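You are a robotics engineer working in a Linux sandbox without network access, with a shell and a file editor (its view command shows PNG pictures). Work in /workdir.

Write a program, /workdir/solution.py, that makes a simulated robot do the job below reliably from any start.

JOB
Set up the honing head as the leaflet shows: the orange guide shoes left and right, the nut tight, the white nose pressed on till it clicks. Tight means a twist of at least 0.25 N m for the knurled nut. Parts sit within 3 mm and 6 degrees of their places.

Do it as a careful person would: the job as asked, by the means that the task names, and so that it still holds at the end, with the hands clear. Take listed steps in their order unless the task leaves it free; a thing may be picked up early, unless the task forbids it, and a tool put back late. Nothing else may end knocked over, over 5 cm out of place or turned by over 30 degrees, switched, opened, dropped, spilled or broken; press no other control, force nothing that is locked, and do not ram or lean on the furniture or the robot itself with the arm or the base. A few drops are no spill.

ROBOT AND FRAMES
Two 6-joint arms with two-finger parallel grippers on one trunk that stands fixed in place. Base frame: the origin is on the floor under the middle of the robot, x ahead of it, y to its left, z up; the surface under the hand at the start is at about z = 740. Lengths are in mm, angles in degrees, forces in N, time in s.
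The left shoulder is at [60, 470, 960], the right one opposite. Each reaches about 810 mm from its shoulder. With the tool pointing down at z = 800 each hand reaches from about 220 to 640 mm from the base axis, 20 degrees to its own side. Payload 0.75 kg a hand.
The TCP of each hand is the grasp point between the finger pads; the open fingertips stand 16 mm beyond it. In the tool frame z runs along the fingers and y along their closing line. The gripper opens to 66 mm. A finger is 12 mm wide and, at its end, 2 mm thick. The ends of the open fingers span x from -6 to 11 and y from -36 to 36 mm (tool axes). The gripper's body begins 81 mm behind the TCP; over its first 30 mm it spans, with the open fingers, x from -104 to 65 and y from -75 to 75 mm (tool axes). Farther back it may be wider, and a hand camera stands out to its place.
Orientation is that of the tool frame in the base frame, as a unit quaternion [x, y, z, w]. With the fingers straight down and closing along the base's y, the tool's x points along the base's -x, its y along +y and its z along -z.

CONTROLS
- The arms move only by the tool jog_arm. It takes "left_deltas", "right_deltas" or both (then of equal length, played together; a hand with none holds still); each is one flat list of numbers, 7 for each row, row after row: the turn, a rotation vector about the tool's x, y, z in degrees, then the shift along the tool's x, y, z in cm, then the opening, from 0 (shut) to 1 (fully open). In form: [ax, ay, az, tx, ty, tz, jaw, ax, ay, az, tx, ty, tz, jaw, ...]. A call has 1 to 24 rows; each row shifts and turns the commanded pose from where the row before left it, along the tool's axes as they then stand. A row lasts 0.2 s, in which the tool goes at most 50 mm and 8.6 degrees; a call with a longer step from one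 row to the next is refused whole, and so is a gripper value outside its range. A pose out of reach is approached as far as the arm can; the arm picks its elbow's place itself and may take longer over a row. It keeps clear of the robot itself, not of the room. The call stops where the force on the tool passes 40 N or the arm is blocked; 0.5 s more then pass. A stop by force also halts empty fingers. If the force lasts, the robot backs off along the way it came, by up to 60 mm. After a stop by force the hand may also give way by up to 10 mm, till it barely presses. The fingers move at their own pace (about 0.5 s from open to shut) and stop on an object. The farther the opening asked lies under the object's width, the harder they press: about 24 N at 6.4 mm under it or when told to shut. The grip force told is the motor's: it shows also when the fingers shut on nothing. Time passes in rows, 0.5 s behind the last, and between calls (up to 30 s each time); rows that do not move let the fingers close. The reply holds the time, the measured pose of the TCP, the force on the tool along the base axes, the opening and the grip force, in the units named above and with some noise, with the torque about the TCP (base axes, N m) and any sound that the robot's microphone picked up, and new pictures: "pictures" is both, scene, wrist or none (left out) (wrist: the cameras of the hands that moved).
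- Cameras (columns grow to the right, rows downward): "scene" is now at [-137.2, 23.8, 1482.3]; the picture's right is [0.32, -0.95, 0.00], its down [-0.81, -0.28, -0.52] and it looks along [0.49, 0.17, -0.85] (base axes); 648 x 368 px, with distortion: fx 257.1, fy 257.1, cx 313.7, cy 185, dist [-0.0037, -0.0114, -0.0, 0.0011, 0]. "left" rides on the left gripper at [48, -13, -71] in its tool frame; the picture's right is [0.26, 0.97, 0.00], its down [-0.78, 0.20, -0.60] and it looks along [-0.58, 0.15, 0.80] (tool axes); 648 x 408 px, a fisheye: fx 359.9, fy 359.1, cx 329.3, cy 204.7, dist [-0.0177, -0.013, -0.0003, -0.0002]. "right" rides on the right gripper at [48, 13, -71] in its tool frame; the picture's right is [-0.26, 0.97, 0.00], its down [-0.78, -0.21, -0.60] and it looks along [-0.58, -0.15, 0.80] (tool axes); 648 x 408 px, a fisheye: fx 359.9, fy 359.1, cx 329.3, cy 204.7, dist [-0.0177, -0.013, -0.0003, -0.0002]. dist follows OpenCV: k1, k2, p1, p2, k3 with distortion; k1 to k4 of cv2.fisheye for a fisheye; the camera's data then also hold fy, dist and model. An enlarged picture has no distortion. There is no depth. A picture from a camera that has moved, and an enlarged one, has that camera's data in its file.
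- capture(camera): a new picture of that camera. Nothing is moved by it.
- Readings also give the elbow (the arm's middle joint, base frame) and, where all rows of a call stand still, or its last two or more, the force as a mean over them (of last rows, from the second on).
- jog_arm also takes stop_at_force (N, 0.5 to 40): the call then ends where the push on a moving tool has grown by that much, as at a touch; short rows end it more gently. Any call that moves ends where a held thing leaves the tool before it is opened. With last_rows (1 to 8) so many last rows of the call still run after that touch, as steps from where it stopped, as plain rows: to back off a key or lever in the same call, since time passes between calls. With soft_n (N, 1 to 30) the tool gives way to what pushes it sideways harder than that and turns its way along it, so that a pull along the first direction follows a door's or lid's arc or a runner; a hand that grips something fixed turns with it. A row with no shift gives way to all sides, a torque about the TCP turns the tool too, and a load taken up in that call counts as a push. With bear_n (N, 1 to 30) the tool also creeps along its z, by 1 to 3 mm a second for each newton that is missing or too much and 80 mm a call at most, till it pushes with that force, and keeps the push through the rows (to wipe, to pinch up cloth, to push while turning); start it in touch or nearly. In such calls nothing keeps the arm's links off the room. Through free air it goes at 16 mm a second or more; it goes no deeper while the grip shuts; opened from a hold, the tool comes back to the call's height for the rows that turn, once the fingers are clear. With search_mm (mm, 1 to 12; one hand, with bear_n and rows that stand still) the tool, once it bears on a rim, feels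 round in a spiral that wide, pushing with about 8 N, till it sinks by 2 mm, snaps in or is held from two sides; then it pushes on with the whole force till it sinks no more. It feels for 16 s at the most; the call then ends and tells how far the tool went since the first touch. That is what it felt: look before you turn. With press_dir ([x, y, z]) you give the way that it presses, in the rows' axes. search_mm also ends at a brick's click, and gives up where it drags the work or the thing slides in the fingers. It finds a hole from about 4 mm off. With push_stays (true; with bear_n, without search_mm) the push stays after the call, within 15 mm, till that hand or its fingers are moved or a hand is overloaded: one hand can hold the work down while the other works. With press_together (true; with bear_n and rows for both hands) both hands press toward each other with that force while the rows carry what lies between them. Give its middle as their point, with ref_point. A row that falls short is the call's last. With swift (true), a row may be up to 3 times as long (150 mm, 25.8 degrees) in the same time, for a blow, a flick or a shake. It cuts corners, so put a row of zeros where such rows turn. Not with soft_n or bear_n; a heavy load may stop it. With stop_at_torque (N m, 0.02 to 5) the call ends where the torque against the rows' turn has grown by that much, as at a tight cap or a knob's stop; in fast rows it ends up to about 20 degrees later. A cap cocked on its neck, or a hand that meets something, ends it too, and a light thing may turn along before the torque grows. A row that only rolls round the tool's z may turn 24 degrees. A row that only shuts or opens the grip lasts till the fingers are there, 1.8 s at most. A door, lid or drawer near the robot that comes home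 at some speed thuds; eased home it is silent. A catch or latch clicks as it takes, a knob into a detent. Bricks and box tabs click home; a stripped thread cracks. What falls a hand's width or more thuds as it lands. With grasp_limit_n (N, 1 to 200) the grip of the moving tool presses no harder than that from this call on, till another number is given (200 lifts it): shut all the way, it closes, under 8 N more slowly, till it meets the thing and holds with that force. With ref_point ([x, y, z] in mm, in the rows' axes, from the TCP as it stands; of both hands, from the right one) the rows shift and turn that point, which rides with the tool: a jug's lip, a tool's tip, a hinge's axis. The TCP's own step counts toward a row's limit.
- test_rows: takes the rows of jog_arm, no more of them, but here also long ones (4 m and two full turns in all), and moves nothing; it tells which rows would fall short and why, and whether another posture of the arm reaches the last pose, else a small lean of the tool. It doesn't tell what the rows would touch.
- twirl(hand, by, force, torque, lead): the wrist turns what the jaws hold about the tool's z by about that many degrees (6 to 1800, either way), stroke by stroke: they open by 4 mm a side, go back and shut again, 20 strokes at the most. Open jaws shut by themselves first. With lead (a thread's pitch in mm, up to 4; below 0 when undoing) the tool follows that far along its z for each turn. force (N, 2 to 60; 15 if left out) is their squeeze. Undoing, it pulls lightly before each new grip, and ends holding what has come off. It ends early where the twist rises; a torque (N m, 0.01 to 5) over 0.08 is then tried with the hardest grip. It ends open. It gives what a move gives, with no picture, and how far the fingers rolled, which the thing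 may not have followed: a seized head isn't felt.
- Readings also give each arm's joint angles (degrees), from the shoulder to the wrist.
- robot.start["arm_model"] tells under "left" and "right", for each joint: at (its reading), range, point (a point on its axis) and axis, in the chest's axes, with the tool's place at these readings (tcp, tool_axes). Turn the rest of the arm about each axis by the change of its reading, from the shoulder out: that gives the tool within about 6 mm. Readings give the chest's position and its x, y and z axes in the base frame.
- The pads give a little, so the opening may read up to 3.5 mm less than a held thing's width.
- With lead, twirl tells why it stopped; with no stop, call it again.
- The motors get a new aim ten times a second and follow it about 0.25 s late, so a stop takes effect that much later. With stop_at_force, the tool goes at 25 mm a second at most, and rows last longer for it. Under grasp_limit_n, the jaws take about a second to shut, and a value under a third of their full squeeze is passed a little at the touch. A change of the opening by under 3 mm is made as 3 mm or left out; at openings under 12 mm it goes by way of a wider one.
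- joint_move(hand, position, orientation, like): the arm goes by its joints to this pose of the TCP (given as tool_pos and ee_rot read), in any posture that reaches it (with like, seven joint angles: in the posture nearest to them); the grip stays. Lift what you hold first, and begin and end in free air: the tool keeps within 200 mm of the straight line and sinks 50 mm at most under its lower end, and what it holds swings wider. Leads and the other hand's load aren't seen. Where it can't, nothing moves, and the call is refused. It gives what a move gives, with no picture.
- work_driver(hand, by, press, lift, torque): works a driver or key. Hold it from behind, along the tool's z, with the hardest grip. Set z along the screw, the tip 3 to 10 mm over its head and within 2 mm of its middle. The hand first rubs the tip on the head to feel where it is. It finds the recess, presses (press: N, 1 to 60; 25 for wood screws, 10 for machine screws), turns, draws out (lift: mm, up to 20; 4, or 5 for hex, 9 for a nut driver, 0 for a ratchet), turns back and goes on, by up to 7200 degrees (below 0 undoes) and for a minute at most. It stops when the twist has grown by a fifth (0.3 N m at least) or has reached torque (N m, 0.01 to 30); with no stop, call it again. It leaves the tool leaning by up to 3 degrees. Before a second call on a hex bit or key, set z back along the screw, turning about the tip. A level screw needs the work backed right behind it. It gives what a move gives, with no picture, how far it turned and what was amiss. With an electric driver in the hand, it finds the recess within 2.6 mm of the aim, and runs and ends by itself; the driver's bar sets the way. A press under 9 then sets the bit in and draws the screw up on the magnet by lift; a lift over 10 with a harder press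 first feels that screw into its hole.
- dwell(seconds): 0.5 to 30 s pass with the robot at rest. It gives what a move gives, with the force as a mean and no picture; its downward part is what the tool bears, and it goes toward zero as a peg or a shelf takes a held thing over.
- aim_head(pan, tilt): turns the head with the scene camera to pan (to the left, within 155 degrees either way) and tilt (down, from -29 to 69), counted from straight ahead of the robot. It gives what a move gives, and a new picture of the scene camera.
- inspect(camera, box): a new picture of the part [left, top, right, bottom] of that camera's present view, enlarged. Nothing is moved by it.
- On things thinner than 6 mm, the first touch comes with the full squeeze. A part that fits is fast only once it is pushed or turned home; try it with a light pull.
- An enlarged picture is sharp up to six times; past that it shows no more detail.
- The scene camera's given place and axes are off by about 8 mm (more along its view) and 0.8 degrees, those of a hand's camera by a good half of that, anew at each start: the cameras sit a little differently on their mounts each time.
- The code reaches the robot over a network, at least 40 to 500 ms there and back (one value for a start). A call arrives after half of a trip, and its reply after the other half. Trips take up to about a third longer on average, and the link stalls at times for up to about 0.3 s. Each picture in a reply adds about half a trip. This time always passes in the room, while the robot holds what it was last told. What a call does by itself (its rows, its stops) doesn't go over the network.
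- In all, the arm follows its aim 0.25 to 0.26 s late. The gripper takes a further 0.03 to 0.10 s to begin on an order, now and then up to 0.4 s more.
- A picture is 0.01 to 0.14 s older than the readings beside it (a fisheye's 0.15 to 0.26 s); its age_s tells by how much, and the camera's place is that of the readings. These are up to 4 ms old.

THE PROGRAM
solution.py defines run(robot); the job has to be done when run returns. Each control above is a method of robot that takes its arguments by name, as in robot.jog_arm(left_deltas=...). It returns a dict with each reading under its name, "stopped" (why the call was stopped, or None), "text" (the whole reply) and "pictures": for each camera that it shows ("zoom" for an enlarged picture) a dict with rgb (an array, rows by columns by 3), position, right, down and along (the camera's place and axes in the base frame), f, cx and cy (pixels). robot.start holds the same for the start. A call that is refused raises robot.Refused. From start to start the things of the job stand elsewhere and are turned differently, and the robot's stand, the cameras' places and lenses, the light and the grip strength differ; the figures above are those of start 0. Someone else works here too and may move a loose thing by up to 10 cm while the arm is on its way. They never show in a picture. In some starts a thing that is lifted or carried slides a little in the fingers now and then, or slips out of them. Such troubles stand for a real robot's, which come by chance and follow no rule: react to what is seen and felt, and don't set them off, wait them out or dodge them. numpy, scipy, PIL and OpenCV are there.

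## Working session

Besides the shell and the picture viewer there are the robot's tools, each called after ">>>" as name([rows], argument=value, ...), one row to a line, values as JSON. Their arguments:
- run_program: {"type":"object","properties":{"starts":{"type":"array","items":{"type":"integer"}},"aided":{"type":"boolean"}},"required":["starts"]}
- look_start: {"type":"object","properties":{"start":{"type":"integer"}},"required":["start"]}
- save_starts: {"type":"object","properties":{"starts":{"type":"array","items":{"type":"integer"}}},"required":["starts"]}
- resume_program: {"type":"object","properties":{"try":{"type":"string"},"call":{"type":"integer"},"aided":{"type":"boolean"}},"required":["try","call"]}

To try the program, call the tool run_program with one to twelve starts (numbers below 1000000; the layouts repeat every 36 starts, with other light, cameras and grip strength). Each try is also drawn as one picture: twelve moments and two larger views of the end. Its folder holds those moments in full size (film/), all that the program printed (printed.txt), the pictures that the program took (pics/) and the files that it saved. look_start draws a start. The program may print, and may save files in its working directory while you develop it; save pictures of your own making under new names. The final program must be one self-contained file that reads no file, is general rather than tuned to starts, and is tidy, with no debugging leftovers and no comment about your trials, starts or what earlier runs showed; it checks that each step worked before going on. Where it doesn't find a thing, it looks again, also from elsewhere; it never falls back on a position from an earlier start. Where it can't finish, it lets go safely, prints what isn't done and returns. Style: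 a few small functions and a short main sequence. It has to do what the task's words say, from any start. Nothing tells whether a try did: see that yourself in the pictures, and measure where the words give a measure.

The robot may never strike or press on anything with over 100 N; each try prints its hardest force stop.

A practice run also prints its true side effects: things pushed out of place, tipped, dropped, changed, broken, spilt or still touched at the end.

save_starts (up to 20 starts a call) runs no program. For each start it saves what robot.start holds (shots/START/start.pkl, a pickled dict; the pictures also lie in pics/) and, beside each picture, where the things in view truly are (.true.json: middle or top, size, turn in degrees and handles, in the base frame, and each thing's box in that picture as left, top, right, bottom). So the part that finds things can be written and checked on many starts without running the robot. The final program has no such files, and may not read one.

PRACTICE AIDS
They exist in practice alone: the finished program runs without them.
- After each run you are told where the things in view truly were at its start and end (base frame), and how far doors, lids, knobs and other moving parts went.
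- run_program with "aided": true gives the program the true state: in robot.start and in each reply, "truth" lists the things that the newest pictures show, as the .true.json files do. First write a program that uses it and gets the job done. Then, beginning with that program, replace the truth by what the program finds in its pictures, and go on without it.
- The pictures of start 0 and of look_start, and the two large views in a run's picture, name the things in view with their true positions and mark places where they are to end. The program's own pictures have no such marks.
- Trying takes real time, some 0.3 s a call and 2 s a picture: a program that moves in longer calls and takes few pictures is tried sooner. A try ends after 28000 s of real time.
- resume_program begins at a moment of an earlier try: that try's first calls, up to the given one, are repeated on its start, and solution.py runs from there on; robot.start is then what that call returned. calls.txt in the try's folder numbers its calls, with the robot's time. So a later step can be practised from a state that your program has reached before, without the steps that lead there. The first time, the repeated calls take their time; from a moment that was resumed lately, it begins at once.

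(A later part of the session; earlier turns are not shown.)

View /workdir/v/m.png

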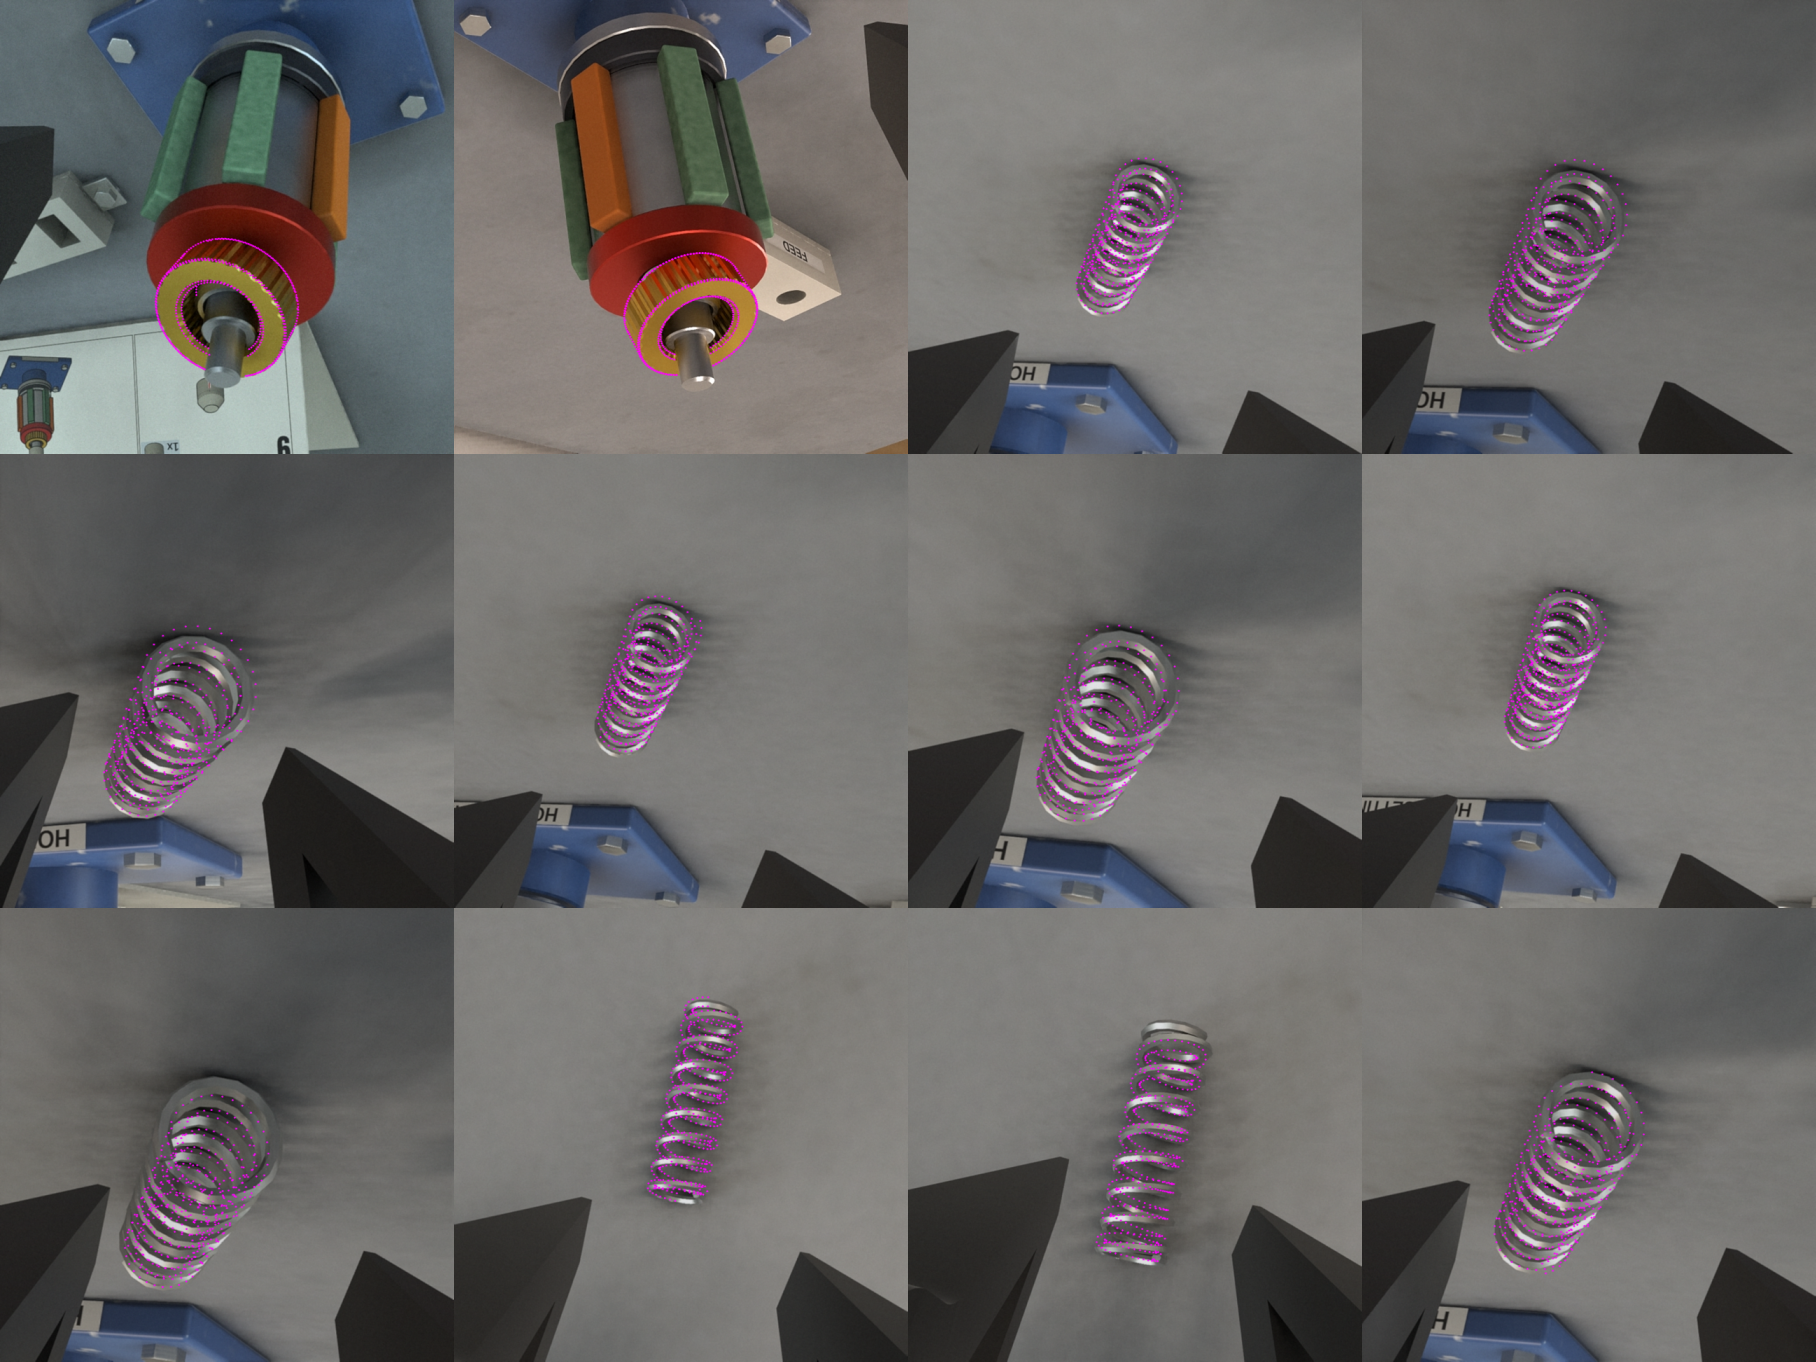

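```bash
cd /workdir && cat mk.sh && wc -l kin.py vis.py shapes.py arm.py part.py cell.py work.py dbg.py e29.py e28.py && cat arm.py
```

```text
#!/bin/bash
# ./mk.sh            -> final build;  ./mk.sh dbg.py [eN.py] -> dev build
cd /workdir; cat kin.py vis.py shapes.py arm.py part.py cell.py work.py "$@" > solution.py; cd v; python3 -c "import runpy;runpy.run_path(\"../solution.py\")"
   92 kin.py
  327 vis.py
  116 shapes.py
  307 arm.py
  189 part.py
  217 cell.py
  367 work.py
  142 dbg.py
   38 e29.py
   30 e28.py
 1825 total


PLAY = np.radians([0.28, 0.85, 0.5, 0.1, 0.13, 0.32])
JITTER = np.radians([0.08, 0.13, 0.22, 0.25, 0.25, 0.25])
MOUNT = shift(2, 0, 16.3)
TOUCH = 5.5
BEARING = -40
SCATTER = np.r_[np.zeros((1, 3)), np.random.default_rng(0).normal(size=(1500, 3))]


class Trouble(Exception):
    """A step didn't work."""


class Stopped(Trouble):
    """The robot ended a move early."""


def rows_between(A, B, stride):
    way = gap(A, B)
    n = int(max(size(way[:3]) / stride, np.degrees(size(way[3:])) / 8)) + 1
    return [moved(A, way * (i + 1) / n) for i in range(n)]


class Arm:
    """One arm. Poses are true poses of the hand: the point midway between the fingertips."""

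    JOINTS = [0, 1, 3, 4, 5, 6]

    def __init__(self, robot, side):
        self.robot, self.side = robot, side
        model, chest = robot.start["arm_model"][side], np.array(robot.start["chest position"])
        self.rest = np.array(model["at"])[self.JOINTS]
        self.limits = np.array(model["range"])[self.JOINTS]
        self.points = np.array(model["point"])[self.JOINTS] + chest
        self.axes = np.array(model["axis"])[self.JOINTS]
        self.tool = pose(ortho(np.array(model["tool_axes"]).T), model["tcp"] + chest)
        self.shoulder = self.points[1]
        self.heard = []
        self.note(robot.start)
        self.lens = robot.start["pictures"][side]
        self.wrist = inv(camera_pose(self.lens)) @ self.read
        self.eye = inv(self.wrist @ MOUNT)
        self.command, self.slack, self.jaw = self.read, np.zeros(6), 66.0
        self.bias = np.zeros(12)
        self.doubt = np.diag(np.r_[np.radians([1, 1, 1, 2, 2.5, 4]), 10, 10, 6, np.radians([1, 1, 1])] ** 2)
        self.last_sight, self.held = self.read, None

    def note(self, reply):
        self.reply = reply
        self.read = pose(Rotation.from_quat(reply[self.side + "_ee_rot"]).as_matrix(),
                         reply[self.side + "_tool_pos"])
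        self.joints = np.array(reply[self.side + "_joint angles"])[self.JOINTS]
        self.width = reply[self.side + "_grip_width"]
        self.heard += [line for line in reply["text"].splitlines() if line.startswith("heard")]
        self.push = (reply.get(self.side + "_mean force") or reply[self.side + "_wrist_force"])[2]
        self.roll_torque = -self.read[:3, 2] @ reply[self.side + "_moment"]

    def forward(self, joints):
        """The hand's pose by the arm's model, and how it changes with each joint."""
        T, axes, points = np.eye(4), [], []
        for axis, point, angle in zip(self.axes, self.points, np.radians(joints - self.rest)):
            axes.append(T[:3, :3] @ axis)
            points.append(apply(T, point))
            T = T @ twist(np.r_[0, 0, 0, axis * angle], point)
        T = T @ self.tool @ MOUNT
        return T, np.c_[np.cross(axes, T[:3, 3] - points), axes].T

    def solve(self, goal, joints):
        """Joint angles for a hand pose, and by how many degrees they keep off limits and singularities."""
        scale = np.array([1, 1, 1, 200, 200, 200])
        for _ in range(30):
            T, J = self.forward(joints)
            miss, J = gap(T, goal) * scale, J * scale[:, None]
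            if size(miss) < 0.1:
                room = np.minimum(joints - self.limits[:, 0], self.limits[:, 1] - joints).min()
                return joints, min(room, joints[2] - 21, joints[4] - 8)
            step = np.degrees(np.linalg.solve(J.T @ J + 4 * np.eye(6), J.T @ miss))
            joints = np.clip(joints + step * min(1, 20 / np.abs(step).max()), *self.limits.T)
        return joints, -size(miss) - 20

    def posture(self, goal):
        """Like solve, but whatever the arm's present posture."""
        goal = shift(*-self.bias[6:9]) @ goal
        way = goal[:3, 3] - 216 * goal[:3, 2] - self.shoulder
        if size(way) > 612:
            return self.joints, 612 - size(way) - 20
        waist = self.rest[0] + self.axes[0, 2] * (heading(way) - heading(self.points[4] - self.shoulder))
        roll = (heading(goal[:, 1]) - 90 - heading(way) + 180) % 360 - 180
        return self.solve(goal, np.array([waist, 35, 75, 0, 60, -roll * self.axes[0, 2]]))

    def room(self, *goals):
        """By how many degrees the joints keep off limits and singularities at all these poses."""
        return min(self.posture(goal)[1] for goal in goals)

    def detour(self, A, B):
        """Poses to pass on a wide turn from A to B, so that each joint goes the way that it can."""
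        a, b = self.posture(A)[0], self.posture(B)[0]
        if np.abs(a - b).max() < 100 and size(gap(A, B)[3:]) < 1.8:
            return []
        poses = [(self.forward(a + t * (b - a))[0], A[2, 3] + t * (B[2, 3] - A[2, 3])) for t in (0.25, 0.5, 0.75)]
        return [self.within_reach(shift(z=z - T[2, 3]) @ T) for T, z in poses]

    def within_reach(self, goal):
        """The goal, drawn toward the shoulder as far as the arm needs."""
        inward = np.r_[polar(5, heading(self.shoulder - goal[:3, 3]))[0], 0]
        while size(goal[:3, 3] - 216 * goal[:3, 2] - self.bias[6:9] - self.shoulder) > 592 and size((goal[:3, 3] - self.shoulder)[:2]) > 300:
            goal = shift(*inward) @ goal
        return goal

    def slopes(self, joints):
        return np.c_[self.forward(joints)[1], np.eye(6)]

    @property
    def hand(self):
        return moved(self.read @ MOUNT, self.slopes(self.joints) @ self.bias)

    def reading_for(self, goal):
        """What the motors read when the hand truly is at goal."""
        joints = self.solve(goal, self.joints)[0]
        return moved(goal, -self.slopes(joints) @ self.bias) @ inv(MOUNT)

    def jog(self, path, hold=2, **options):
        """Send the commanded tool through the given poses, a row each, and keep track of the joints' play."""
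        joints, hand, poses = self.joints, self.read @ MOUNT, [self.command] + path
        steps = np.array([gap(A, B) for A, B in zip(poses, path)] + [np.zeros(6)] * hold)
        rows = [[*np.degrees(step[3:] @ T[:3, :3]), *step[:3] @ T[:3, :3] / 10, self.jaw / 66]
                for step, T in zip(steps, poses + poses[-1:] * hold)]
        for first in range(0, len(rows), 24):
            deltas = np.round(rows[first:first + 24], 5).ravel().tolist()
            try:
                self.note(self.robot.jog_arm(**{self.side + "_deltas": deltas}, **options))
            except self.robot.Refused as refusal:
                raise Trouble(f"a move of the {self.side} hand was refused: {refusal}") from refusal
            if self.reply["stopped"]:
                self.command, self.slack = self.read, np.zeros(6)
                raise Stopped(self.reply["stopped"])
        J = self.forward(self.joints)[1]
        turns = [np.linalg.solve(J, gap(A @ MOUNT, B @ MOUNT)) for A, B in zip(poses, path)]
        if np.abs(steps[:, 3:]).max() < 1e-6 and np.abs(steps).sum() < 40:
            turned = np.radians(self.joints - joints)
            turned += np.linalg.pinv(J[:3]) @ (gap(hand, self.read @ MOUNT)[:3] - J[:3] @ turned)
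            lag = self.slack + sum(turns) - turned
            sure = (turned * np.sign(lag) > JITTER) | (np.abs(lag) > PLAY)
            self.slack = lag - 0.7 * sure * (lag - np.sign(lag) * PLAY)
            self.command = poses[-1]
        else:
            for turn in turns:
                self.slack = np.clip(self.slack + turn, -PLAY, PLAY)
            self.command = self.ideal()
        return self.reply

    def ideal(self):
        return moved(self.read @ MOUNT, self.forward(self.joints)[1] @ self.slack) @ inv(MOUNT)

    def line(self, target, stride):
        path, joints = rows_between(self.command, target, stride), self.joints
        for T in path:
            joints, room = self.solve(T @ MOUNT, joints)
            if room < -6:
                raise Trouble(f"the {self.side} hand can't reach {T[:3, 3].round()}")
        return path

    def move(self, goal, stride=35, hold=2):
        """Go straight to a pose through free air, to within a few millimetres."""
        self.command, goal = self.ideal(), self.reading_for(goal) @ MOUNT
        J = self.forward(self.solve(goal, self.joints)[0])[1]
        turns = np.linalg.solve(J, gap(self.read @ MOUNT, goal))
        slack = np.clip(self.slack + 8 * turns, -PLAY, PLAY)
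        return self.jog(self.line(moved(goal, J @ slack) @ inv(MOUNT), stride), hold)

    def untwist(self):
        """If the wrist has got straight or bent over, bring it round by its joints, high in free air."""
        if self.joints[4] < 8:
            goal = self.within_reach(aim(heading(self.hand[:3, 3] - self.shoulder), 0, [*self.hand[:2, 3], TABLE + 250]))
            like, tool = np.insert(self.posture(goal)[0], 2, 0), goal @ inv(MOUNT)
            with suppress(self.robot.Refused):
                self.note(self.robot.joint_move(hand=self.side, position=tool[:3, 3].tolist(), like=like.tolist(),
                                                orientation=Rotation.from_matrix(tool[:3, :3]).as_quat().tolist()))
            self.command, self.slack = self.read, np.zeros(6)

    def sweep(self, goals, **options):
        """Go through poses that lie a row apart."""
        self.command, path = self.ideal(), []
        joints, slack, last = self.joints, self.slack, self.read @ MOUNT
        for goal in goals:
            goal = self.reading_for(goal) @ MOUNT
            joints = self.solve(goal, joints)[0]
            J = self.forward(joints)[1]
            slack = np.clip(slack + 2 * np.linalg.solve(J, gap(last, goal)), -PLAY, PLAY)
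            path.append(moved(goal, J @ slack) @ inv(MOUNT))
            last = goal
        steps = zip([self.command] + path, path)
        return self.jog([T for A, B in steps for T in rows_between(A, B, 35)], **options)

    def creep(self, way, point=(0, 0, 0)):
        """Shift a point that rides with the hand by a short way, allowing for the joints' play."""
        J = self.forward(self.joints)[1]
        effect = J[:3] + np.cross(J[3:].T, self.hand[:3, :3] @ point).T
        drive, step = np.linalg.inv(J)[:, :3], np.array(way, float)
        for radius in (10, 4, 1.5, 0.5, 0.15):
            steps = step + radius * SCATTER
            lag, cost = self.slack + steps @ drive.T, 0.001 * (steps ** 2).sum(1)
            cost += 0.15 * (np.degrees(steps @ drive[2]) ** 2)
            for doubt, weight in ((-0.4, 0.3), (-0.1, 1), (0.2, 0.1)):
                far = PLAY * (1 + doubt)
                turns = lag - np.clip(lag, -np.where(self.slack > 0, far, PLAY), np.where(self.slack > 0, PLAY, far))
                cost += weight * ((turns @ effect.T - way) ** 2 @ [1, 1, 0.3])
            step = steps[np.argmin(cost)]
        self.jog([shift(*step * part) @ self.command for part in (0.5, 1)])

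    def miss(self, goal, point):
        return apply(goal, point) - apply(self.hand, point)

    def settle(self, goal, across=1.0, height=1.5, point=(0, 0, 0)):
        """Bring a point that rides with the hand to where goal has it, through free air."""
        for _ in range(8):
            miss = self.miss(goal, point)
            if size(miss[:2]) < across and abs(miss[2]) < height:
                return True
            if self.push > TOUCH:
                break
            self.creep(miss, point)
        return False

    def lower(self, goal, stride, point=(0, 0, 0), force=TOUCH):
        """Sink to the goal's height, keeping over it; False if something holds the hand up before."""
        for _ in range(int(12 - 1.5 * self.miss(goal, point)[2] / stride)):
            miss = self.miss(goal, point)
            if miss[2] > -0.8:
                return True
            if self.push > force:
                break
            self.creep([*np.clip(miss[:2], -2, 2), np.clip(miss[2], -stride, -1.5)], point)
        return False

    def rise(self, goal, stride):
        """Rise to the goal's height, keeping under it."""
        for _ in range(12):
            miss = self.miss(goal, (0, 0, 0))
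            if miss[2] > 1.5:
                self.creep([*np.clip(miss[:2], -2, 2), min(miss[2], stride)])

    def unload(self):
        """Take back the push that the hand has built up."""
        for _ in range(4):
            if self.push > TOUCH - 1:
                self.jog(rows_between(self.command, shift(z=1.6 * (self.push - 1)) @ self.command, 30))

    def grip(self, width, force=200):
        self.jaw = width
        self.jog([], 1, grasp_limit_n=force)

    def picture(self, points, margin):
        """An enlarged picture of some points and of what lies within margin (mm) of them."""
        v = apply(inv(self.hand @ self.eye), points)
        off = np.arctan2(np.hypot(v[:, :1], v[:, 1:2]), v[:, 2:])
        pixels = [self.lens["cx"], self.lens["cy"]] + self.lens["f"] * off * unit(v[:, :2])
        border = self.lens["f"] * margin / np.linalg.norm(v, axis=1, keepdims=True)
        frame = np.array([648, 408])
        low = np.clip((pixels - border).min(0), 0, frame - 60)
        high = np.clip((pixels + border).max(0), low + 60, frame)
        box = [int(x) for x in (*low, *high)]
        picture = Picture(self.robot.inspect(camera=self.side, box=box)["pictures"]["zoom"])
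        self.read = picture.T @ self.wrist
        picture.T = self.hand @ self.eye
        picture.cover = [(fingers_shape(self.width), self.hand)]
        return picture

    def calibrate(self):
        """Find where the camera sits, from how it sees the fingertips."""
        for width, turn in ((30, 0), (40, 30), (22, -60), (34, 15)):
            self.grip(width)
            self.move(self.hand @ spin(turn))
            picture = self.picture(apply(self.hand, [[0, 0, -10]]), 36)
            (fingers, hand), picture.cover = picture.cover[0], []
            guesses = [shift(*depth * picture.T[:3, 2]) @ hand for depth in (-8, 0, 8)]
            seen, score = best(locate([picture], fingers, T, T[:3, 3], belief(6, 0.5), 18) for T in guesses)
            if score > 0.7:
                self.eye = inv(seen) @ picture.T
                return
        raise Trouble(f"the {self.side} camera doesn't make out its fingers")

    def sight(self, picture, shape, place, others=()):
        """Learn from a fixed thing in a new picture where the hand truly is; corrects the picture too."""
        way = gap(self.last_sight, self.read)
        far = min(1, size(way[:3]) / 250 + size(way[3:]) / 2 + 0.04)
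        doubt = self.doubt + np.diag(np.r_[np.zeros(6), [5 * far] * 3, [np.radians(0.7 * far)] * 3] ** 2)
        H, hand = self.slopes(self.joints), self.hand
        spread = H @ doubt @ H.T
        radius, angle = (2.5 * np.sqrt(np.diag(spread)[k:k + 3].max()) for k in (0, 3))
        turns = (0, -4, 4, -8, 8) if angle > 0.08 else (0,)
        for depths in ((0,), (-radius / 2, 0, radius / 2)):
            seen, score = locate([picture], shape, place, hand[:3, 3], np.linalg.inv(spread),
                                 np.clip(radius, 2 + 3 * len(depths), 40), others, turns, depths)
            if score > 0.62:
                break
        if score < 0.5:
            return False
        gain = doubt @ H.T @ np.linalg.inv(spread)
        self.bias = self.bias + gain @ gap(hand, place @ inv(seen) @ hand)
        self.doubt = doubt - gain @ (spread - np.linalg.inv(belief(0.3, 0.2))) @ gain.T
        self.last_sight = self.read
        change = place @ inv(seen)
        picture.T = change @ picture.T
        picture.cover[0] = (picture.cover[0][0], change @ hand)
        return True
```

```bash
cd /workdir && cat work.py
```

```text
UPRIGHT_TILTS = (25, 30, 35), (0, 10, 18, 40, 45, 50, 55, -10, -20, -30, -40, -45)
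FLAT_TILTS = (65, 75, 90, 105, 120, 130, -55, -65, -75, -90, -105, -120, -130)
COCKED = 7


def survey(cell):
    """Find the fixtures and the parts, and where the hands' cameras truly are."""
    for arm in cell.arms:
        cell.park(arm)
        arm.calibrate()
    for view in HEAD_VIEWS:
        picture = cell.overview(*view)
        fixtures = [search(picture, shape, range(-2 * step, 3 * step, step))
                    for shape, step in ((STAND, 10), (RACK, 5), (HOLDER, 10))]
        if all(T is not None for T in fixtures):
            break
    else:
        raise Trouble("the stand, the rack and the holder aren't all found")
    cell.stand, cell.rack, cell.holder = fixtures
    face = [(-9.3, y, z) for y in (-2, 0, 2) for z in (30, 40, 50)]
    pockets = sorted((cell.rack @ shift(y=y, z=4) for y in POCKETS),
                     key=lambda T: -np.divide(*picture.colour(apply(T, face))[:2]))
    holes = [cell.holder @ shift(y=y, z=4) @ spin(89) for y in HOLES[::-1]]
    for part, T in zip(cell.parts[1:], pockets + holes):
        part.pose = part.home = T
    for view in HEAD_VIEWS:
        cell.scan(view)
        if all(part.pose is not None for part in cell.parts):
            break
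    else:
        raise Trouble("the rings, the nut and the nose aren't all found")
    cell.travel(cell.left, cell.beside(BEARING, 38, 20, 215))
    cell.vantage([cell.left.hand])
    for arm in cell.arms:
        cell.view(arm, apply(cell.stand, [[0, 0, 30], [0, 0, 110]]))


def pick(cell, arm, part, grip):
    """Take a part, looking at it again and again as the hand comes nearer."""
    cell.park(cell.other(arm))
    arm.jaw = part.opening(grip)
    cell.travel(arm, part.pose @ grip @ shift(z=-90))
    slotted = lean(part.twins(part.pose)[0]) < 35 and any(
        apart(part.shape, part.pose, *thing) < 0 for thing in ((RACK, cell.rack), (HOLDER, cell.holder)))
    sighted = cell.orient(arm, part.middle)
    cell.look(arm, part, 8 if slotted and sighted else 25)
    arm.move(part.pose @ grip @ shift(z=-36))
    cell.look(arm, part, 6)
    arm.move(shift(z=10) @ part.pose @ grip)
    arm.settle(shift(z=9) @ part.pose @ grip, 1.2, 3)
    arm.lower(part.pose @ grip, 3.5)
    cell.look(arm, part, 4)
    arm.settle(part.pose @ grip, 1.0, 1.5)
    held = inv(arm.hand) @ part.pose
    arm.grip(0)
    if not -4.5 < arm.width - part.across(grip) < 1.5:
        raise Trouble(f"the fingers missed the {part.name}")
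    arm.held = held
    if slotted:
        arm.rise(shift(z=30) @ arm.hand, 6)
    arm.move(shift(z=20 if slotted else 35) @ arm.hand, stride=8)
    if not cell.look_held(arm, part):
        raise Trouble(f"the {part.name} isn't seen in the fingers")


def release(arm, opening):
    arm.unload()
    arm.grip(opening)
    arm.held = None
    arm.rise(shift(z=12) @ arm.hand, 6)
    arm.move(shift(z=40) @ arm.hand, 15)


def over(cell, part, z, held=None):
    """The left hand's pose that holds the part over its seat, at a height over the table."""
    grip = inv(cell.left.held if held is None else held)
    T = cell.stand @ shift(z=z - part.seat[2, 3]) @ part.seat
    if part.round:
        T = T @ spin(BEARING - heading((T @ grip)[:, 2]))
    return T @ grip


def seat_grips(cell, part):
    """The grips with which the left hand can bring the part to its seat."""
    def room(grip):
        return min(10, cell.left.room(*[over(cell, part, part.entry + z, inv(grip)) for z in (35, 0, -25)]))
    if part.round:
        return [part.grip(turn, 30) for turn in range(0, 360, 15)]
    grips = [part.grip(turn, tilt) for turn in range(0, 360, 90) for tilt in (25, 30, 35, 40)]
    return [max(grips, key=lambda grip: room(grip) + 0.1 * lean(grip))]


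def easiest(cell, part, T, tilts):
    """The arm, the pose of the part and the grip that get at it most easily, and how easily."""
    ways = [(arm, twin, grip) for twin in part.twins(T) for grip in part.grips(twin, tilts) for arm in cell.arms
            if tilts is FLAT_TILTS or PALM.lowest(grip) > 12.5]
    return max(((way, cell.ease(way[0], part, *way[1:]) + 0.05 * (lean(way[2]) - 150)) for way in ways),
               key=lambda pair: pair[1], default=(None, -200))


def free_place(cell, arm, part):
    """Where an arm can stand the part that it holds for the left hand to take; failing that, lay it for a better grip.

    Gives the pose in which the part is let go, in which a squat one may lean, and that in which it comes to rest.
    """
    grip, grips = inv(arm.held), seat_grips(cell, part)
    roll = heading(grip[:, 2]) if part.round else 90 * round(heading(grip[:, 2]) / 90)
    spots = sorted(product(range(280, 480, 25), range(-270, 131, 25)), key=lambda xy: size(np.subtract(xy, (370, -20))))
    spots = [np.r_[xy, TABLE] for xy in spots
             if min(apart(part.shape, shift(*xy, TABLE), *thing) for thing in cell.things(part)) > 40]
    for slope, places, next_ease in ((0, spots, lambda T: max(cell.ease(cell.left, part, T, g) for g in grips)),
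                                     (90, spots[::4], lambda T: easiest(cell, part, T, (50, -45))[1]),
                                     (90, spots, lambda T: 20)):
        extra = np.clip(150 - lean(grip) - slope, 0, 12 if slope else 35) * (part.shape.height < 30)
        for place in places:
            ways = [[part.resting(spin(yaw) @ pitch(slope + more) @ spin(-roll), place) for more in (extra, 0)]
                    for yaw in range(0, 360, 15)]
            ways = [(way, cell.ease(arm, part, way[0], grip)) for way in ways if lean(way[0] @ grip) > 121]
            way, ease = best((way, min(ease, next_ease(way[1]))) for way, ease in ways if ease > 6)
            if ease > 6:
                return way
    raise Trouble(f"there is no free place for the {part.name}")


def set_down(cell, arm, part):
    """Put the part that is in the hand on the table, at a free place."""
    cell.park(cell.other(arm))
    place, rest = free_place(cell, arm, part)
    cell.travel(arm, shift(z=25) @ place @ inv(arm.held), part)
    cell.look_held(arm, part)
    goal = place @ inv(arm.held)
    arm.move(shift(z=10) @ goal)
    if arm.lower(shift(z=-18) @ goal, 2.5, arm.held[:3, 3]):
        raise Trouble(f"the table isn't felt under the {part.name}")
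    part.pose = shift(*gap(place, arm.hand @ arm.held)[:2]) @ rest
    release(arm, part.opening(inv(arm.held), 10))


def fetch(cell, part):
    """Get the part into the left hand, after standing it where that hand can take it if need be."""
    grips = seat_grips(cell, part)
    for _ in range(5):
        T = part.pose = part.twins(part.pose)[0]
        grip, ease = best((grip, cell.ease(cell.left, part, T, grip) - 0.02 * abs(heading((T @ grip)[:, 2]) - BEARING))
                          for grip in grips)
        if ease > 3 and lean(T) < 15:
            return pick(cell, cell.left, part, grip)
        ways = []
        for tilts in (*UPRIGHT_TILTS, FLAT_TILTS):
            ways.append(easiest(cell, part, T, tilts))
            if ways[-1][1] > 2:
                break
        way, ease = best(ways)
        if ease < -10:
            break
        arm, part.pose, grip = way
        pick(cell, arm, part, grip)
        set_down(cell, arm, part)
    raise Trouble(f"the hands can't get at the {part.name}")


def thread(cell, part):
    """Bring the part that is in the left hand over its seat, and its lower end down past the rim.

    A ring that cocks on the rim is left there: it drops home when it is let go, or else is taken anew.
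    """
    left, entry = cell.left, part.entry
    top = max([NECK_TOP] + [other.seat[2, 3] + other.shape.height for other in cell.parts if other.seated])
    off_neck = shift(*3 * unit(cell.stand[:3, :2] @ part.seat[:2, 3]))
    cell.travel(left, off_neck @ over(cell, part, top + 20), part)
    cell.vantage([over(cell, part, entry + z) for z in (50, 0, -35)])
    cell.watch(part)
    for attempt in range(10):
        if left.room(over(cell, part, entry + 10), over(cell, part, entry - 5)) < 0:
            raise Trouble(f"the {part.name} has swung too far in the fingers")
        left.move(off_neck @ over(cell, part, np.clip(part.pose[2, 3] - TABLE + 5, entry + 9, top + 12)))
        left.lower(off_neck @ over(cell, part, entry + 7), 6, apply(left.held, part.tip))
        cell.watch(part)
        tip = apply(left.held, part.tip)
        nudge = shift(*polar(0.25 * max(attempt - 2, 0) ** 0.8, 137 * attempt)[0])
        left.settle(nudge @ over(cell, part, entry + 6), 1.5, 3, tip)
        left.lower(nudge @ over(cell, part, entry + 2), 3, tip)
        left.settle(nudge @ over(cell, part, entry + 1.8), 0.35, 1.3, tip)
        left.lower(nudge @ over(cell, part, entry - 5.5), 2.5, tip)
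        cell.watch(part)
        off = apply(inv(cell.stand @ part.seat) @ part.pose, part.tip) - part.tip
        if lean(part.pose) > COCKED:
            if part.ring:
                return
        elif size(off[:2]) < 2.5 and off[2] + part.seat[2, 3] < entry - 3:
            return
    raise Trouble(f"the {part.name} doesn't go in")


def let_down(cell, part):
    """Lower the threaded part as far as the fingers can go along, and let it go."""
    left = cell.left
    opening = part.opening(inv(left.held), 5)
    lowest = THREAD_TOP - 1 if part.shape is NUT else part.seat[2, 3] + 1
    depth = next((z for z in np.arange(lowest, part.entry) if cell.clearance(over(cell, part, z), opening, part) > 2.5),
                 part.entry)
    if lean(part.pose) < COCKED:
        left.lower(over(cell, part, depth), 6, apply(left.held, part.tip), 10)
    release(left, opening)


def inspect_seat(cell, part):
    """Look from two sides how far over its seat the part stands; None if it isn't there."""
    left, aside = cell.left, cell.beside(BEARING, 80, 20, 185)
    left.jaw = 66
    if size(left.hand[:3, 3] - aside[:3, 3]) > 150:
        cell.travel(left, aside)
    else:
        left.move(aside)
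    if size((cell.right.hand - cell.stand)[:2, 3]) > 230:
        cell.vantage([shift(z=z) @ cell.beside(BEARING, 0, 25, 110) for z in (-60, 0, 80)] + [aside])
    return cell.height_over_seat(part, cell.arms)


def press(cell, part, force):
    """Push the part down by its top, with the edge of the shut fingertips."""
    left, edge = cell.left, [5, 0, 0]
    top = apply(part.pose, part.shape.cloud[part.shape.cloud[:, 2] > part.shape.height - 0.3])
    points = top[::5] if part.ring else [top.mean(0)]
    goals = [aim(BEARING, 25, point) @ shift(*np.negative(edge)) for point in points]
    goal = max(goals, key=lambda T: T[2, 3] + 10 * min(cell.clearance(T, 0, part) - 1, 0))
    left.grip(0)
    cell.travel(left, shift(z=14) @ goal)
    cell.view(left, [goal[:3, 3]])
    left.settle(shift(z=4) @ goal, 0.8, 2, edge)
    left.lower(shift(z=-4) @ goal, 2.5, edge)
    left.jog([], 20, bear_n=force, soft_n=3, press_dir=(-left.read[2, :3]).tolist())
    left.jog(rows_between(left.command, shift(z=40 + 2 * force) @ left.command, 15))
    left.move(shift(z=max(0, TABLE + 200 - left.hand[2, 3])) @ left.hand)


def wrench(arm, way):
    """Turn on a seated nut in small steps along the way; gives the greatest twist that is felt."""
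    peak = 0
    for A, B in zip(way, way[1:]):
        arm.jog([arm.reading_for(B) @ inv(arm.reading_for(A)) @ arm.command])
        peak = max(peak, arm.roll_torque)
        if peak > 0.55:
            break
    return peak


def tighten(cell, nut):
    """Run the nut down its thread, a quarter turn with each grip, and pull it tight."""
    left, z, stiff, peak = cell.left, THREAD_TOP, False, 0

    def arc(start, end, step):
        return [cell.beside(azimuth, 0, 32, z + 5.5) for azimuth in np.arange(start, end + step / 2, step)]
    cell.park(cell.right)
    left.jaw = 54
    cell.travel(left, shift(z=15) @ arc(5, 5, 1)[0])
    for stroke in range(30):
        height = cell.height_over_seat(nut, [left])
        if height is not None:
            z = np.clip(RING_TOP + height + 0.3, RING_TOP, z + 0.3)
        left.settle(arc(5, 5, 1)[0], 1.5, 1.5)
        left.grip(0)
        if abs(left.width - nut.width) > 4:
            raise Trouble("the fingers missed the nut")
        if z < RING_TOP + 1.5 and (stiff or stroke > 19):
            peak = wrench(left, arc(5, -47, -4))
        else:
            try:
                left.sweep(arc(-2.5, -85, -7.5), stop_at_torque=0.3)
                stiff = False
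            except Stopped:
                stiff = True
        left.grip(54)
        if peak > 0.35:
            left.move(shift(z=70) @ left.hand, 15)
            return
        left.sweep(arc(heading(left.hand[:, 2]) + 7.5, 0, 7.5) + arc(5, 5, 1))
    raise Trouble("the nut doesn't get tight")


def drive_home(cell, part):
    """Press a threaded part down if it stands too high; True once it is seen home. The nut is home on its thread."""
    limit = 2.2 + (THREAD_TOP - RING_TOP if part.shape is NUT else 0)
    for force in (20, 25, 30, None) if part.shape is NOSE else (5, 10, 15, None):
        height = inspect_seat(cell, part)
        if height is None or lean(part.pose) > COCKED or height > part.entry - part.seat[2, 3] - 3:
            break
        clicked = any("snap" in sound or "click" in sound for sound in cell.left.heard)
        if height < limit and (clicked or part.shape is not NOSE):
            return True
        if force:
            press(cell, part, force)
    return False


def let_go(cell, part):
    """Put down what a hand still holds, and draw the hands up."""
    def holds(arm):
        return arm.held is not None and abs(arm.width - part.across(inv(arm.held))) < 6
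    for arm in cell.arms:
        try:
            if arm.held is not None:
                part.pose = arm.hand @ arm.held
                arm.jog([], 3)
            if holds(arm):
                set_down(cell, arm, part)
        except Trouble:
            if holds(arm):
                arm.lower(shift(z=TABLE - arm.hand[2, 3]) @ arm.hand, 6)
        arm.held = None
        arm.grip(min(66, arm.width + 12))
        arm.jog(rows_between(arm.command, shift(z=max(0, TABLE + 190 - arm.hand[2, 3])) @ arm.command, 20))
        arm.untwist()


def recover(cell, part):
    """After a slip or a miss, see where the part has got to; True if it is home on the stand."""
    let_go(cell, part)
    last, hidden = part.pose, part.shape is SPRING
    by_stand = size((part.middle - cell.stand[:3, 3])[:2]) < 60
    if by_stand and not hidden and inspect_seat(cell, part) is not None:
        return drive_home(cell, part)
    part.pose = last
    if cell.find(part):
        return False
    if by_stand and hidden:
        return True
    raise Trouble(f"the {part.name} isn't found")


def mount(cell, part):
    """Put one part in its place. The spring can't be seen there; the cone's height tells that it is in."""
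    cell.before = cell.scan()
    for attempt in range(8):
        try:
            if attempt == 0 or not recover(cell, part):
                fetch(cell, part)
                cell.left.heard.clear()
                thread(cell, part)
                let_down(cell, part)
                if part.shape is not SPRING and not drive_home(cell, part):
                    raise Trouble(f"the {part.name} isn't home")
            if part.shape is NUT:
                tighten(cell, part)
            part.pose, part.seated = cell.stand @ part.seat, True
            return
        except Trouble as trouble:
            print(f"At the {part.name}: {trouble}.")
    let_go(cell, part)
    raise Trouble(f"the {part.name} can't be put in its place")


def run(robot):
    cell = Cell(robot)
    try:
        survey(cell)
        for part in cell.parts:
            mount(cell, part)
    except Trouble as trouble:
        print(f"Giving up: {trouble}.")
    missing = [part.name for part in cell.parts if not part.seated]
    print("Not fitted: " + ", ".join(missing) if missing else "The honing head is set up.")
    for arm in cell.arms:
        with suppress(Trouble):
            cell.park(arm)
```

```bash
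cd /workdir && cat cell.py
```

```text
HEAD_VIEWS = ((0, 50), (0, 57), (14, 53), (-14, 53), (0, 44))


class Cell:
    """The robot, and what it knows about the things in front of it."""

    def __init__(self, robot):
        self.robot = robot
        self.left, self.right = self.arms = Arm(robot, "left"), Arm(robot, "right")
        self.stand = self.rack = self.holder = self.before = None
        self.parts, self.dice = make_parts(), np.random.default_rng(0)

    def things(self, *but):
        fixed = [(STAND, self.stand), (RACK, self.rack), (HOLDER, self.holder)]
        loose = [(part.shape, part.pose) for part in self.parts if part not in but]
        return [(shape, T) for shape, T in fixed + loose if T is not None and shape not in but]

    def clearance(self, hand, opening, part):
        """How near the open gripper comes to anything but the part."""
        near = [apart(a, hand, b, T) for a in (fingers_shape(round(opening)), PALM) for b, T in self.things(part)]
        x, _, z = apply(hand, PALM.cloud).T
        return min(*near, z.min() - TABLE - 6, np.maximum(x - PLATFORM_FRONT, z - PLATFORM_TOP).min() - 10)

    def ease(self, arm, part, T, grip):
        """How easily a hand gets at a part that lies at T; below zero it comes too near something."""
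        hand = T @ grip
        way = [hand, hand @ shift(z=-90), shift(z=45) @ hand]
        room = arm.room(*way)
        if room < 0:
            return room - 100
        return min(room, *[1.5 * self.clearance(at, part.opening(grip), part) - 3 for at in way], 20)

    def travel(self, arm, goal, load=None):
        """Go up, across and down. A load is carried no higher than it needs to be."""
        def clear(hand):
            near = [apart(load.shape, hand @ arm.held, *thing) for thing in self.things(load)]
            return min(*near, self.clearance(hand, arm.width, load), load.shape.lowest(hand @ arm.held) - TABLE) > 10
        start, stride = arm.hand, 20 if load else 35
        for height in range(40, 251, 15) if load else [210]:
            A, B = (arm.within_reach(shift(z=max(lift, TABLE + height - T[2, 3])) @ T)
                    for T, lift in ((start, 0), (goal, 15 if load else 0)))
            via = [A, *arm.detour(A, B), B]
            if load and all(clear(shift(z=-12) @ T) for leg in zip(via, via[1:]) for T in rows_between(*leg, 15)):
                break
        for T in via:
            if all(size(gap(T, end)[:3]) > 6 or size(gap(T, end)[3:]) > 0.1 for end in (start, goal)):
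                arm.move(T, stride, hold=0)
        arm.move(goal, stride)

    def park(self, arm):
        side = np.sign(arm.shoulder[1])
        goal = aim(-10 * side, 0, [280, 440 * side, TABLE + 210])
        if size(arm.hand[:3, 3] - goal[:3, 3]) > 40:
            self.travel(arm, goal)

    def overview(self, pan, tilt):
        """The table as the head sees it, with the arms out of the way."""
        for arm in self.arms:
            self.park(arm)
        view = self.robot.aim_head(pan=pan, tilt=tilt)["pictures"]["scene"]
        half = view["f"] * np.array([0.46, 0.28])
        centre = np.array([view["cx"], view["cy"]])
        box = [int(x) for x in np.r_[centre - half, centre + half]]
        return Picture(self.robot.inspect(camera="scene", box=box)["pictures"]["zoom"])

    def scan(self, view=HEAD_VIEWS[0]):
        """See where the rings, the nut and the nose stand on the table now; gives the picture."""
        picture = self.overview(*view)
        for part in self.parts:
            def accept(T):
                free = all(apart(part.shape, shift(z=3) @ T, *thing) > -3 for thing in self.things(part))
                return part.has_colour(picture, T) and free and not on_leaflet(T[:3, 3])
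            T = search(picture, part.shape, accept=accept) if part.colour and not part.seated else None
            if T is not None:
                part.pose = T
        return picture

    def viewpoints(self, place, part):
        """Two poses of a hand, far apart, from which its camera sees most of a place."""
        points, views = place + np.r_[circle(8, 6), circle(24, 6)], []
        for arm, azimuth, tilt in product(self.arms, range(-135, 136, 15), (0, 12, 24, 36)):
            T = aim(azimuth, tilt, place) @ shift(x=32, z=-125)
            if arm.room(T) > 5 and self.clearance(T, 66, part) > 20:
                eye = (T @ arm.eye)[:3, 3]
                hidden = [shape.hides(apply(inv(at), eye), apply(inv(at), points), 0) for shape, at in self.things(part)]
                views.append((np.any(hidden, axis=0).mean() + 0.003 * tilt + 0.06 * self.dice.random(), azimuth, arm, T))
        views.sort(key=lambda view: view[0])
        return [view[2:] for view in views[:1] + [view for view in views if abs(view[1] - views[0][1]) >= 60][:1]]

    def find(self, part):
        """Look for a part that has slipped or been moved, wherever the table has changed; False if it isn't found."""
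        last = part.middle
        places = sorted(changes(self.before, self.scan()), key=lambda place: size(place - last))[:4]
        for place in (part.middle, last):
            if all(size((place - other)[:2]) > 25 for other in places):
                places.append(np.r_[place[:2], TABLE])
        if size((last - self.stand[:3, 3])[:2]) < 100:
            places.insert(0, apply(self.stand, [0, 0, part.entry if part.shape is not NOSE else NECK_TOP]))
        finds = []
        views = [(k, place, *view) for place in places for k, view in enumerate(self.viewpoints(place, part))]
        for _, place, arm, goal in sorted(views, key=lambda view: view[0]):
            self.park(self.other(arm))
            arm.jaw = 66
            self.travel(arm, goal)
            self.orient(arm, place)
            finds.append(spot(arm.picture([place], 80), part, place, self.things(part)))
            if finds[-1][1] > (0.88 if part.hue else 0.68):
                break
        T, sureness = best(finds)
        if sureness > 0.5:
            part.pose = part.twins(T)[0]
        return sureness > 0.5

    def other(self, arm):
        return self.right if arm is self.left else self.left

    def orient(self, arm, place):
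        """Learn where the hand truly is from the rack or the holder, if one is by the place that it looks at."""
        for shape, T in ((RACK, self.rack), (HOLDER, self.holder)):
            if shape.distance(apply(inv(T), [np.r_[place[:2], TABLE]])) < 25:
                return arm.sight(arm.picture([np.r_[place[:2], TABLE + 24]], 85), shape, T, self.things(shape))
        return False

    def view(self, arm, points):
        """A picture of the stand and of some points by it, which also tells where the hand truly is; or None."""
        picture, other = arm.picture([*points, apply(self.stand, [0, 0, 60])], 42), self.other(arm)
        picture.cover += [(fingers_shape(other.width), other.hand), (PALM, other.hand)]
        firm = [part for part in self.parts if part.seated and part.round and part.shape is not SPRING]
        head = Assembly([(STAND, np.eye(4))] + [(part.shape, part.seat) for part in firm])
        return picture if arm.sight(picture, head, self.stand, self.things(STAND, *firm)) else None

    def match(self, picture, part, guess, about, information, radius):
        """The part's pose within radius of a guess, and its score; its colour has to show."""
        others = self.things(part)
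        T, score = locate([picture], part.shape, guess, about, information, radius, others,
                          depths=(-radius / 2, 0, radius / 2))
        return T, score + 0.4 * min(0, paint(picture, part, T, others))

    def look(self, arm, part, radius):
        """See where a part that isn't in the hand lies."""
        picture = arm.picture(part.ends(part.pose), part.width / 2 + radius + 10)
        information = part.belief(part.pose, radius / 2, *((1, 5) if lean(part.pose) < 4 else (5, 8)))
        T, score = best(self.match(picture, part, part.pose @ spin(turn), part.middle, information, radius)
                        for turn in (range(0, 360, 45) if part.shape is SPRING else [0]))
        if score < (0.42 if part.shape is SPRING else 0.48):
            raise Trouble(f"the {part.name} isn't where it was")
        part.pose = T

    def fit_held(self, picture, arm, part):
        """The pose of the part in an arm's fingers, where it may have slid or swung; None if it doesn't show."""
        hand, fits = arm.hand, []
        for swings, radius in (((0,), 5), ((-24, -12, 0, 12, 24), 14), ((-60, -48, -36, 36, 48, 60), 14)):
            guesses = [hand @ pitch(swing) @ arm.held for swing in swings]
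            fits += [self.match(picture, part, T, hand[:3, 3], part.belief(T, radius / 2, 3, 3), radius) for T in guesses]
            T, score = best(fits)
            if score > (0.6 if part.round else 0.7):
                break
        return T if score > 0.5 else None

    def look_held(self, arm, part):
        """See how the part sits in the fingers; False if it doesn't show there."""
        T = self.fit_held(arm.picture(part.ends(arm.hand @ arm.held), part.width / 2 + 15), arm, part)
        if T is not None:
            arm.held, part.pose = inv(arm.hand) @ T, T
        return T is not None

    def watch(self, part):
        """Measure the part in the left hand against the stand, with both hands' cameras."""
        left, fits = self.left, []
        for arm in self.arms:
            part.pose = left.hand @ left.held
            picture = self.view(arm, part.ends(part.pose))
            T = self.fit_held(picture, left, part) if picture else None
            if T is not None:
                fits.append((picture, T))
                left.held = inv(left.hand) @ fuse(fits, part.tip)
        if not fits:
            raise Trouble(f"the {part.name} isn't seen over the stand")
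        part.pose = left.hand @ left.held

    def beside(self, azimuth, distance, tilt, height):
        """A pose of a hand that faces the stand from some distance."""
        return shift(*self.stand[:3, 3]) @ spin(azimuth) @ aim(0, tilt, [-distance, 0, height])

    def vantage(self, lefts):
        """Bring the right hand's camera to where it sees the stand and is clear of these poses of the left hand."""
        def merit(view):
            azimuth, distance = view
            T = self.beside(azimuth, distance, 25, 200)
            near = min(apart(a, T, b, hand) for a in (PALM, fingers_shape(66))
                       for b in (PALM, fingers_shape(40)) for hand in lefts)
            return min(near - 25, 2 * self.right.room(T) - 10, 0) - 0.05 * distance - 0.05 * abs(azimuth - 60), T
        self.right.jaw = 66
        goal, _ = best(merit(view)[::-1] for view in product((45, 60, 75, 90, 105), (125, 150, 175, 200)))
        self.travel(self.right, goal @ shift(z=-30))
        self.right.move(goal)

    def height_over_seat(self, part, arms):
        """How far over its seat the part is seen to stand on the stand; None if it isn't seen there."""
        seat = part.pose = self.stand @ part.seat
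        pictures = [picture for picture in (self.view(arm, part.ends(seat)) for arm in arms) if picture]
        others, rim = self.things(part), part.entry - part.seat[2, 3]

        def fit(guesses, slack, widths):
            return best(refine(pictures, part.shape, T, T, T[:3, 3], part.belief(T, slack, 2 * slack, 2), others, widths)
                        for T in guesses)
        T, score = fit([seat @ shift(z=z) for z in np.arange(0, rim + 2, 2)], 1, (3, 2, 1))
        if part.ring and score < 0.6:
            cocked = [seat @ shift(z=rim + z) @ spin(turn) @ pitch(tilt)
                      for z, turn, tilt in product((-6, 0), range(0, 360, 45), (10, 22))]
            T, score = best([(T, score), fit(cocked, 4, (12, 8, 4, 2, 1))])
        if score < (0.45 if part.round else 0.58) or sum(paint(p, part, T, others) for p in pictures) < -0.2:
            return None
        part.pose = T
        return T[2, 3] - seat[2, 3]
```

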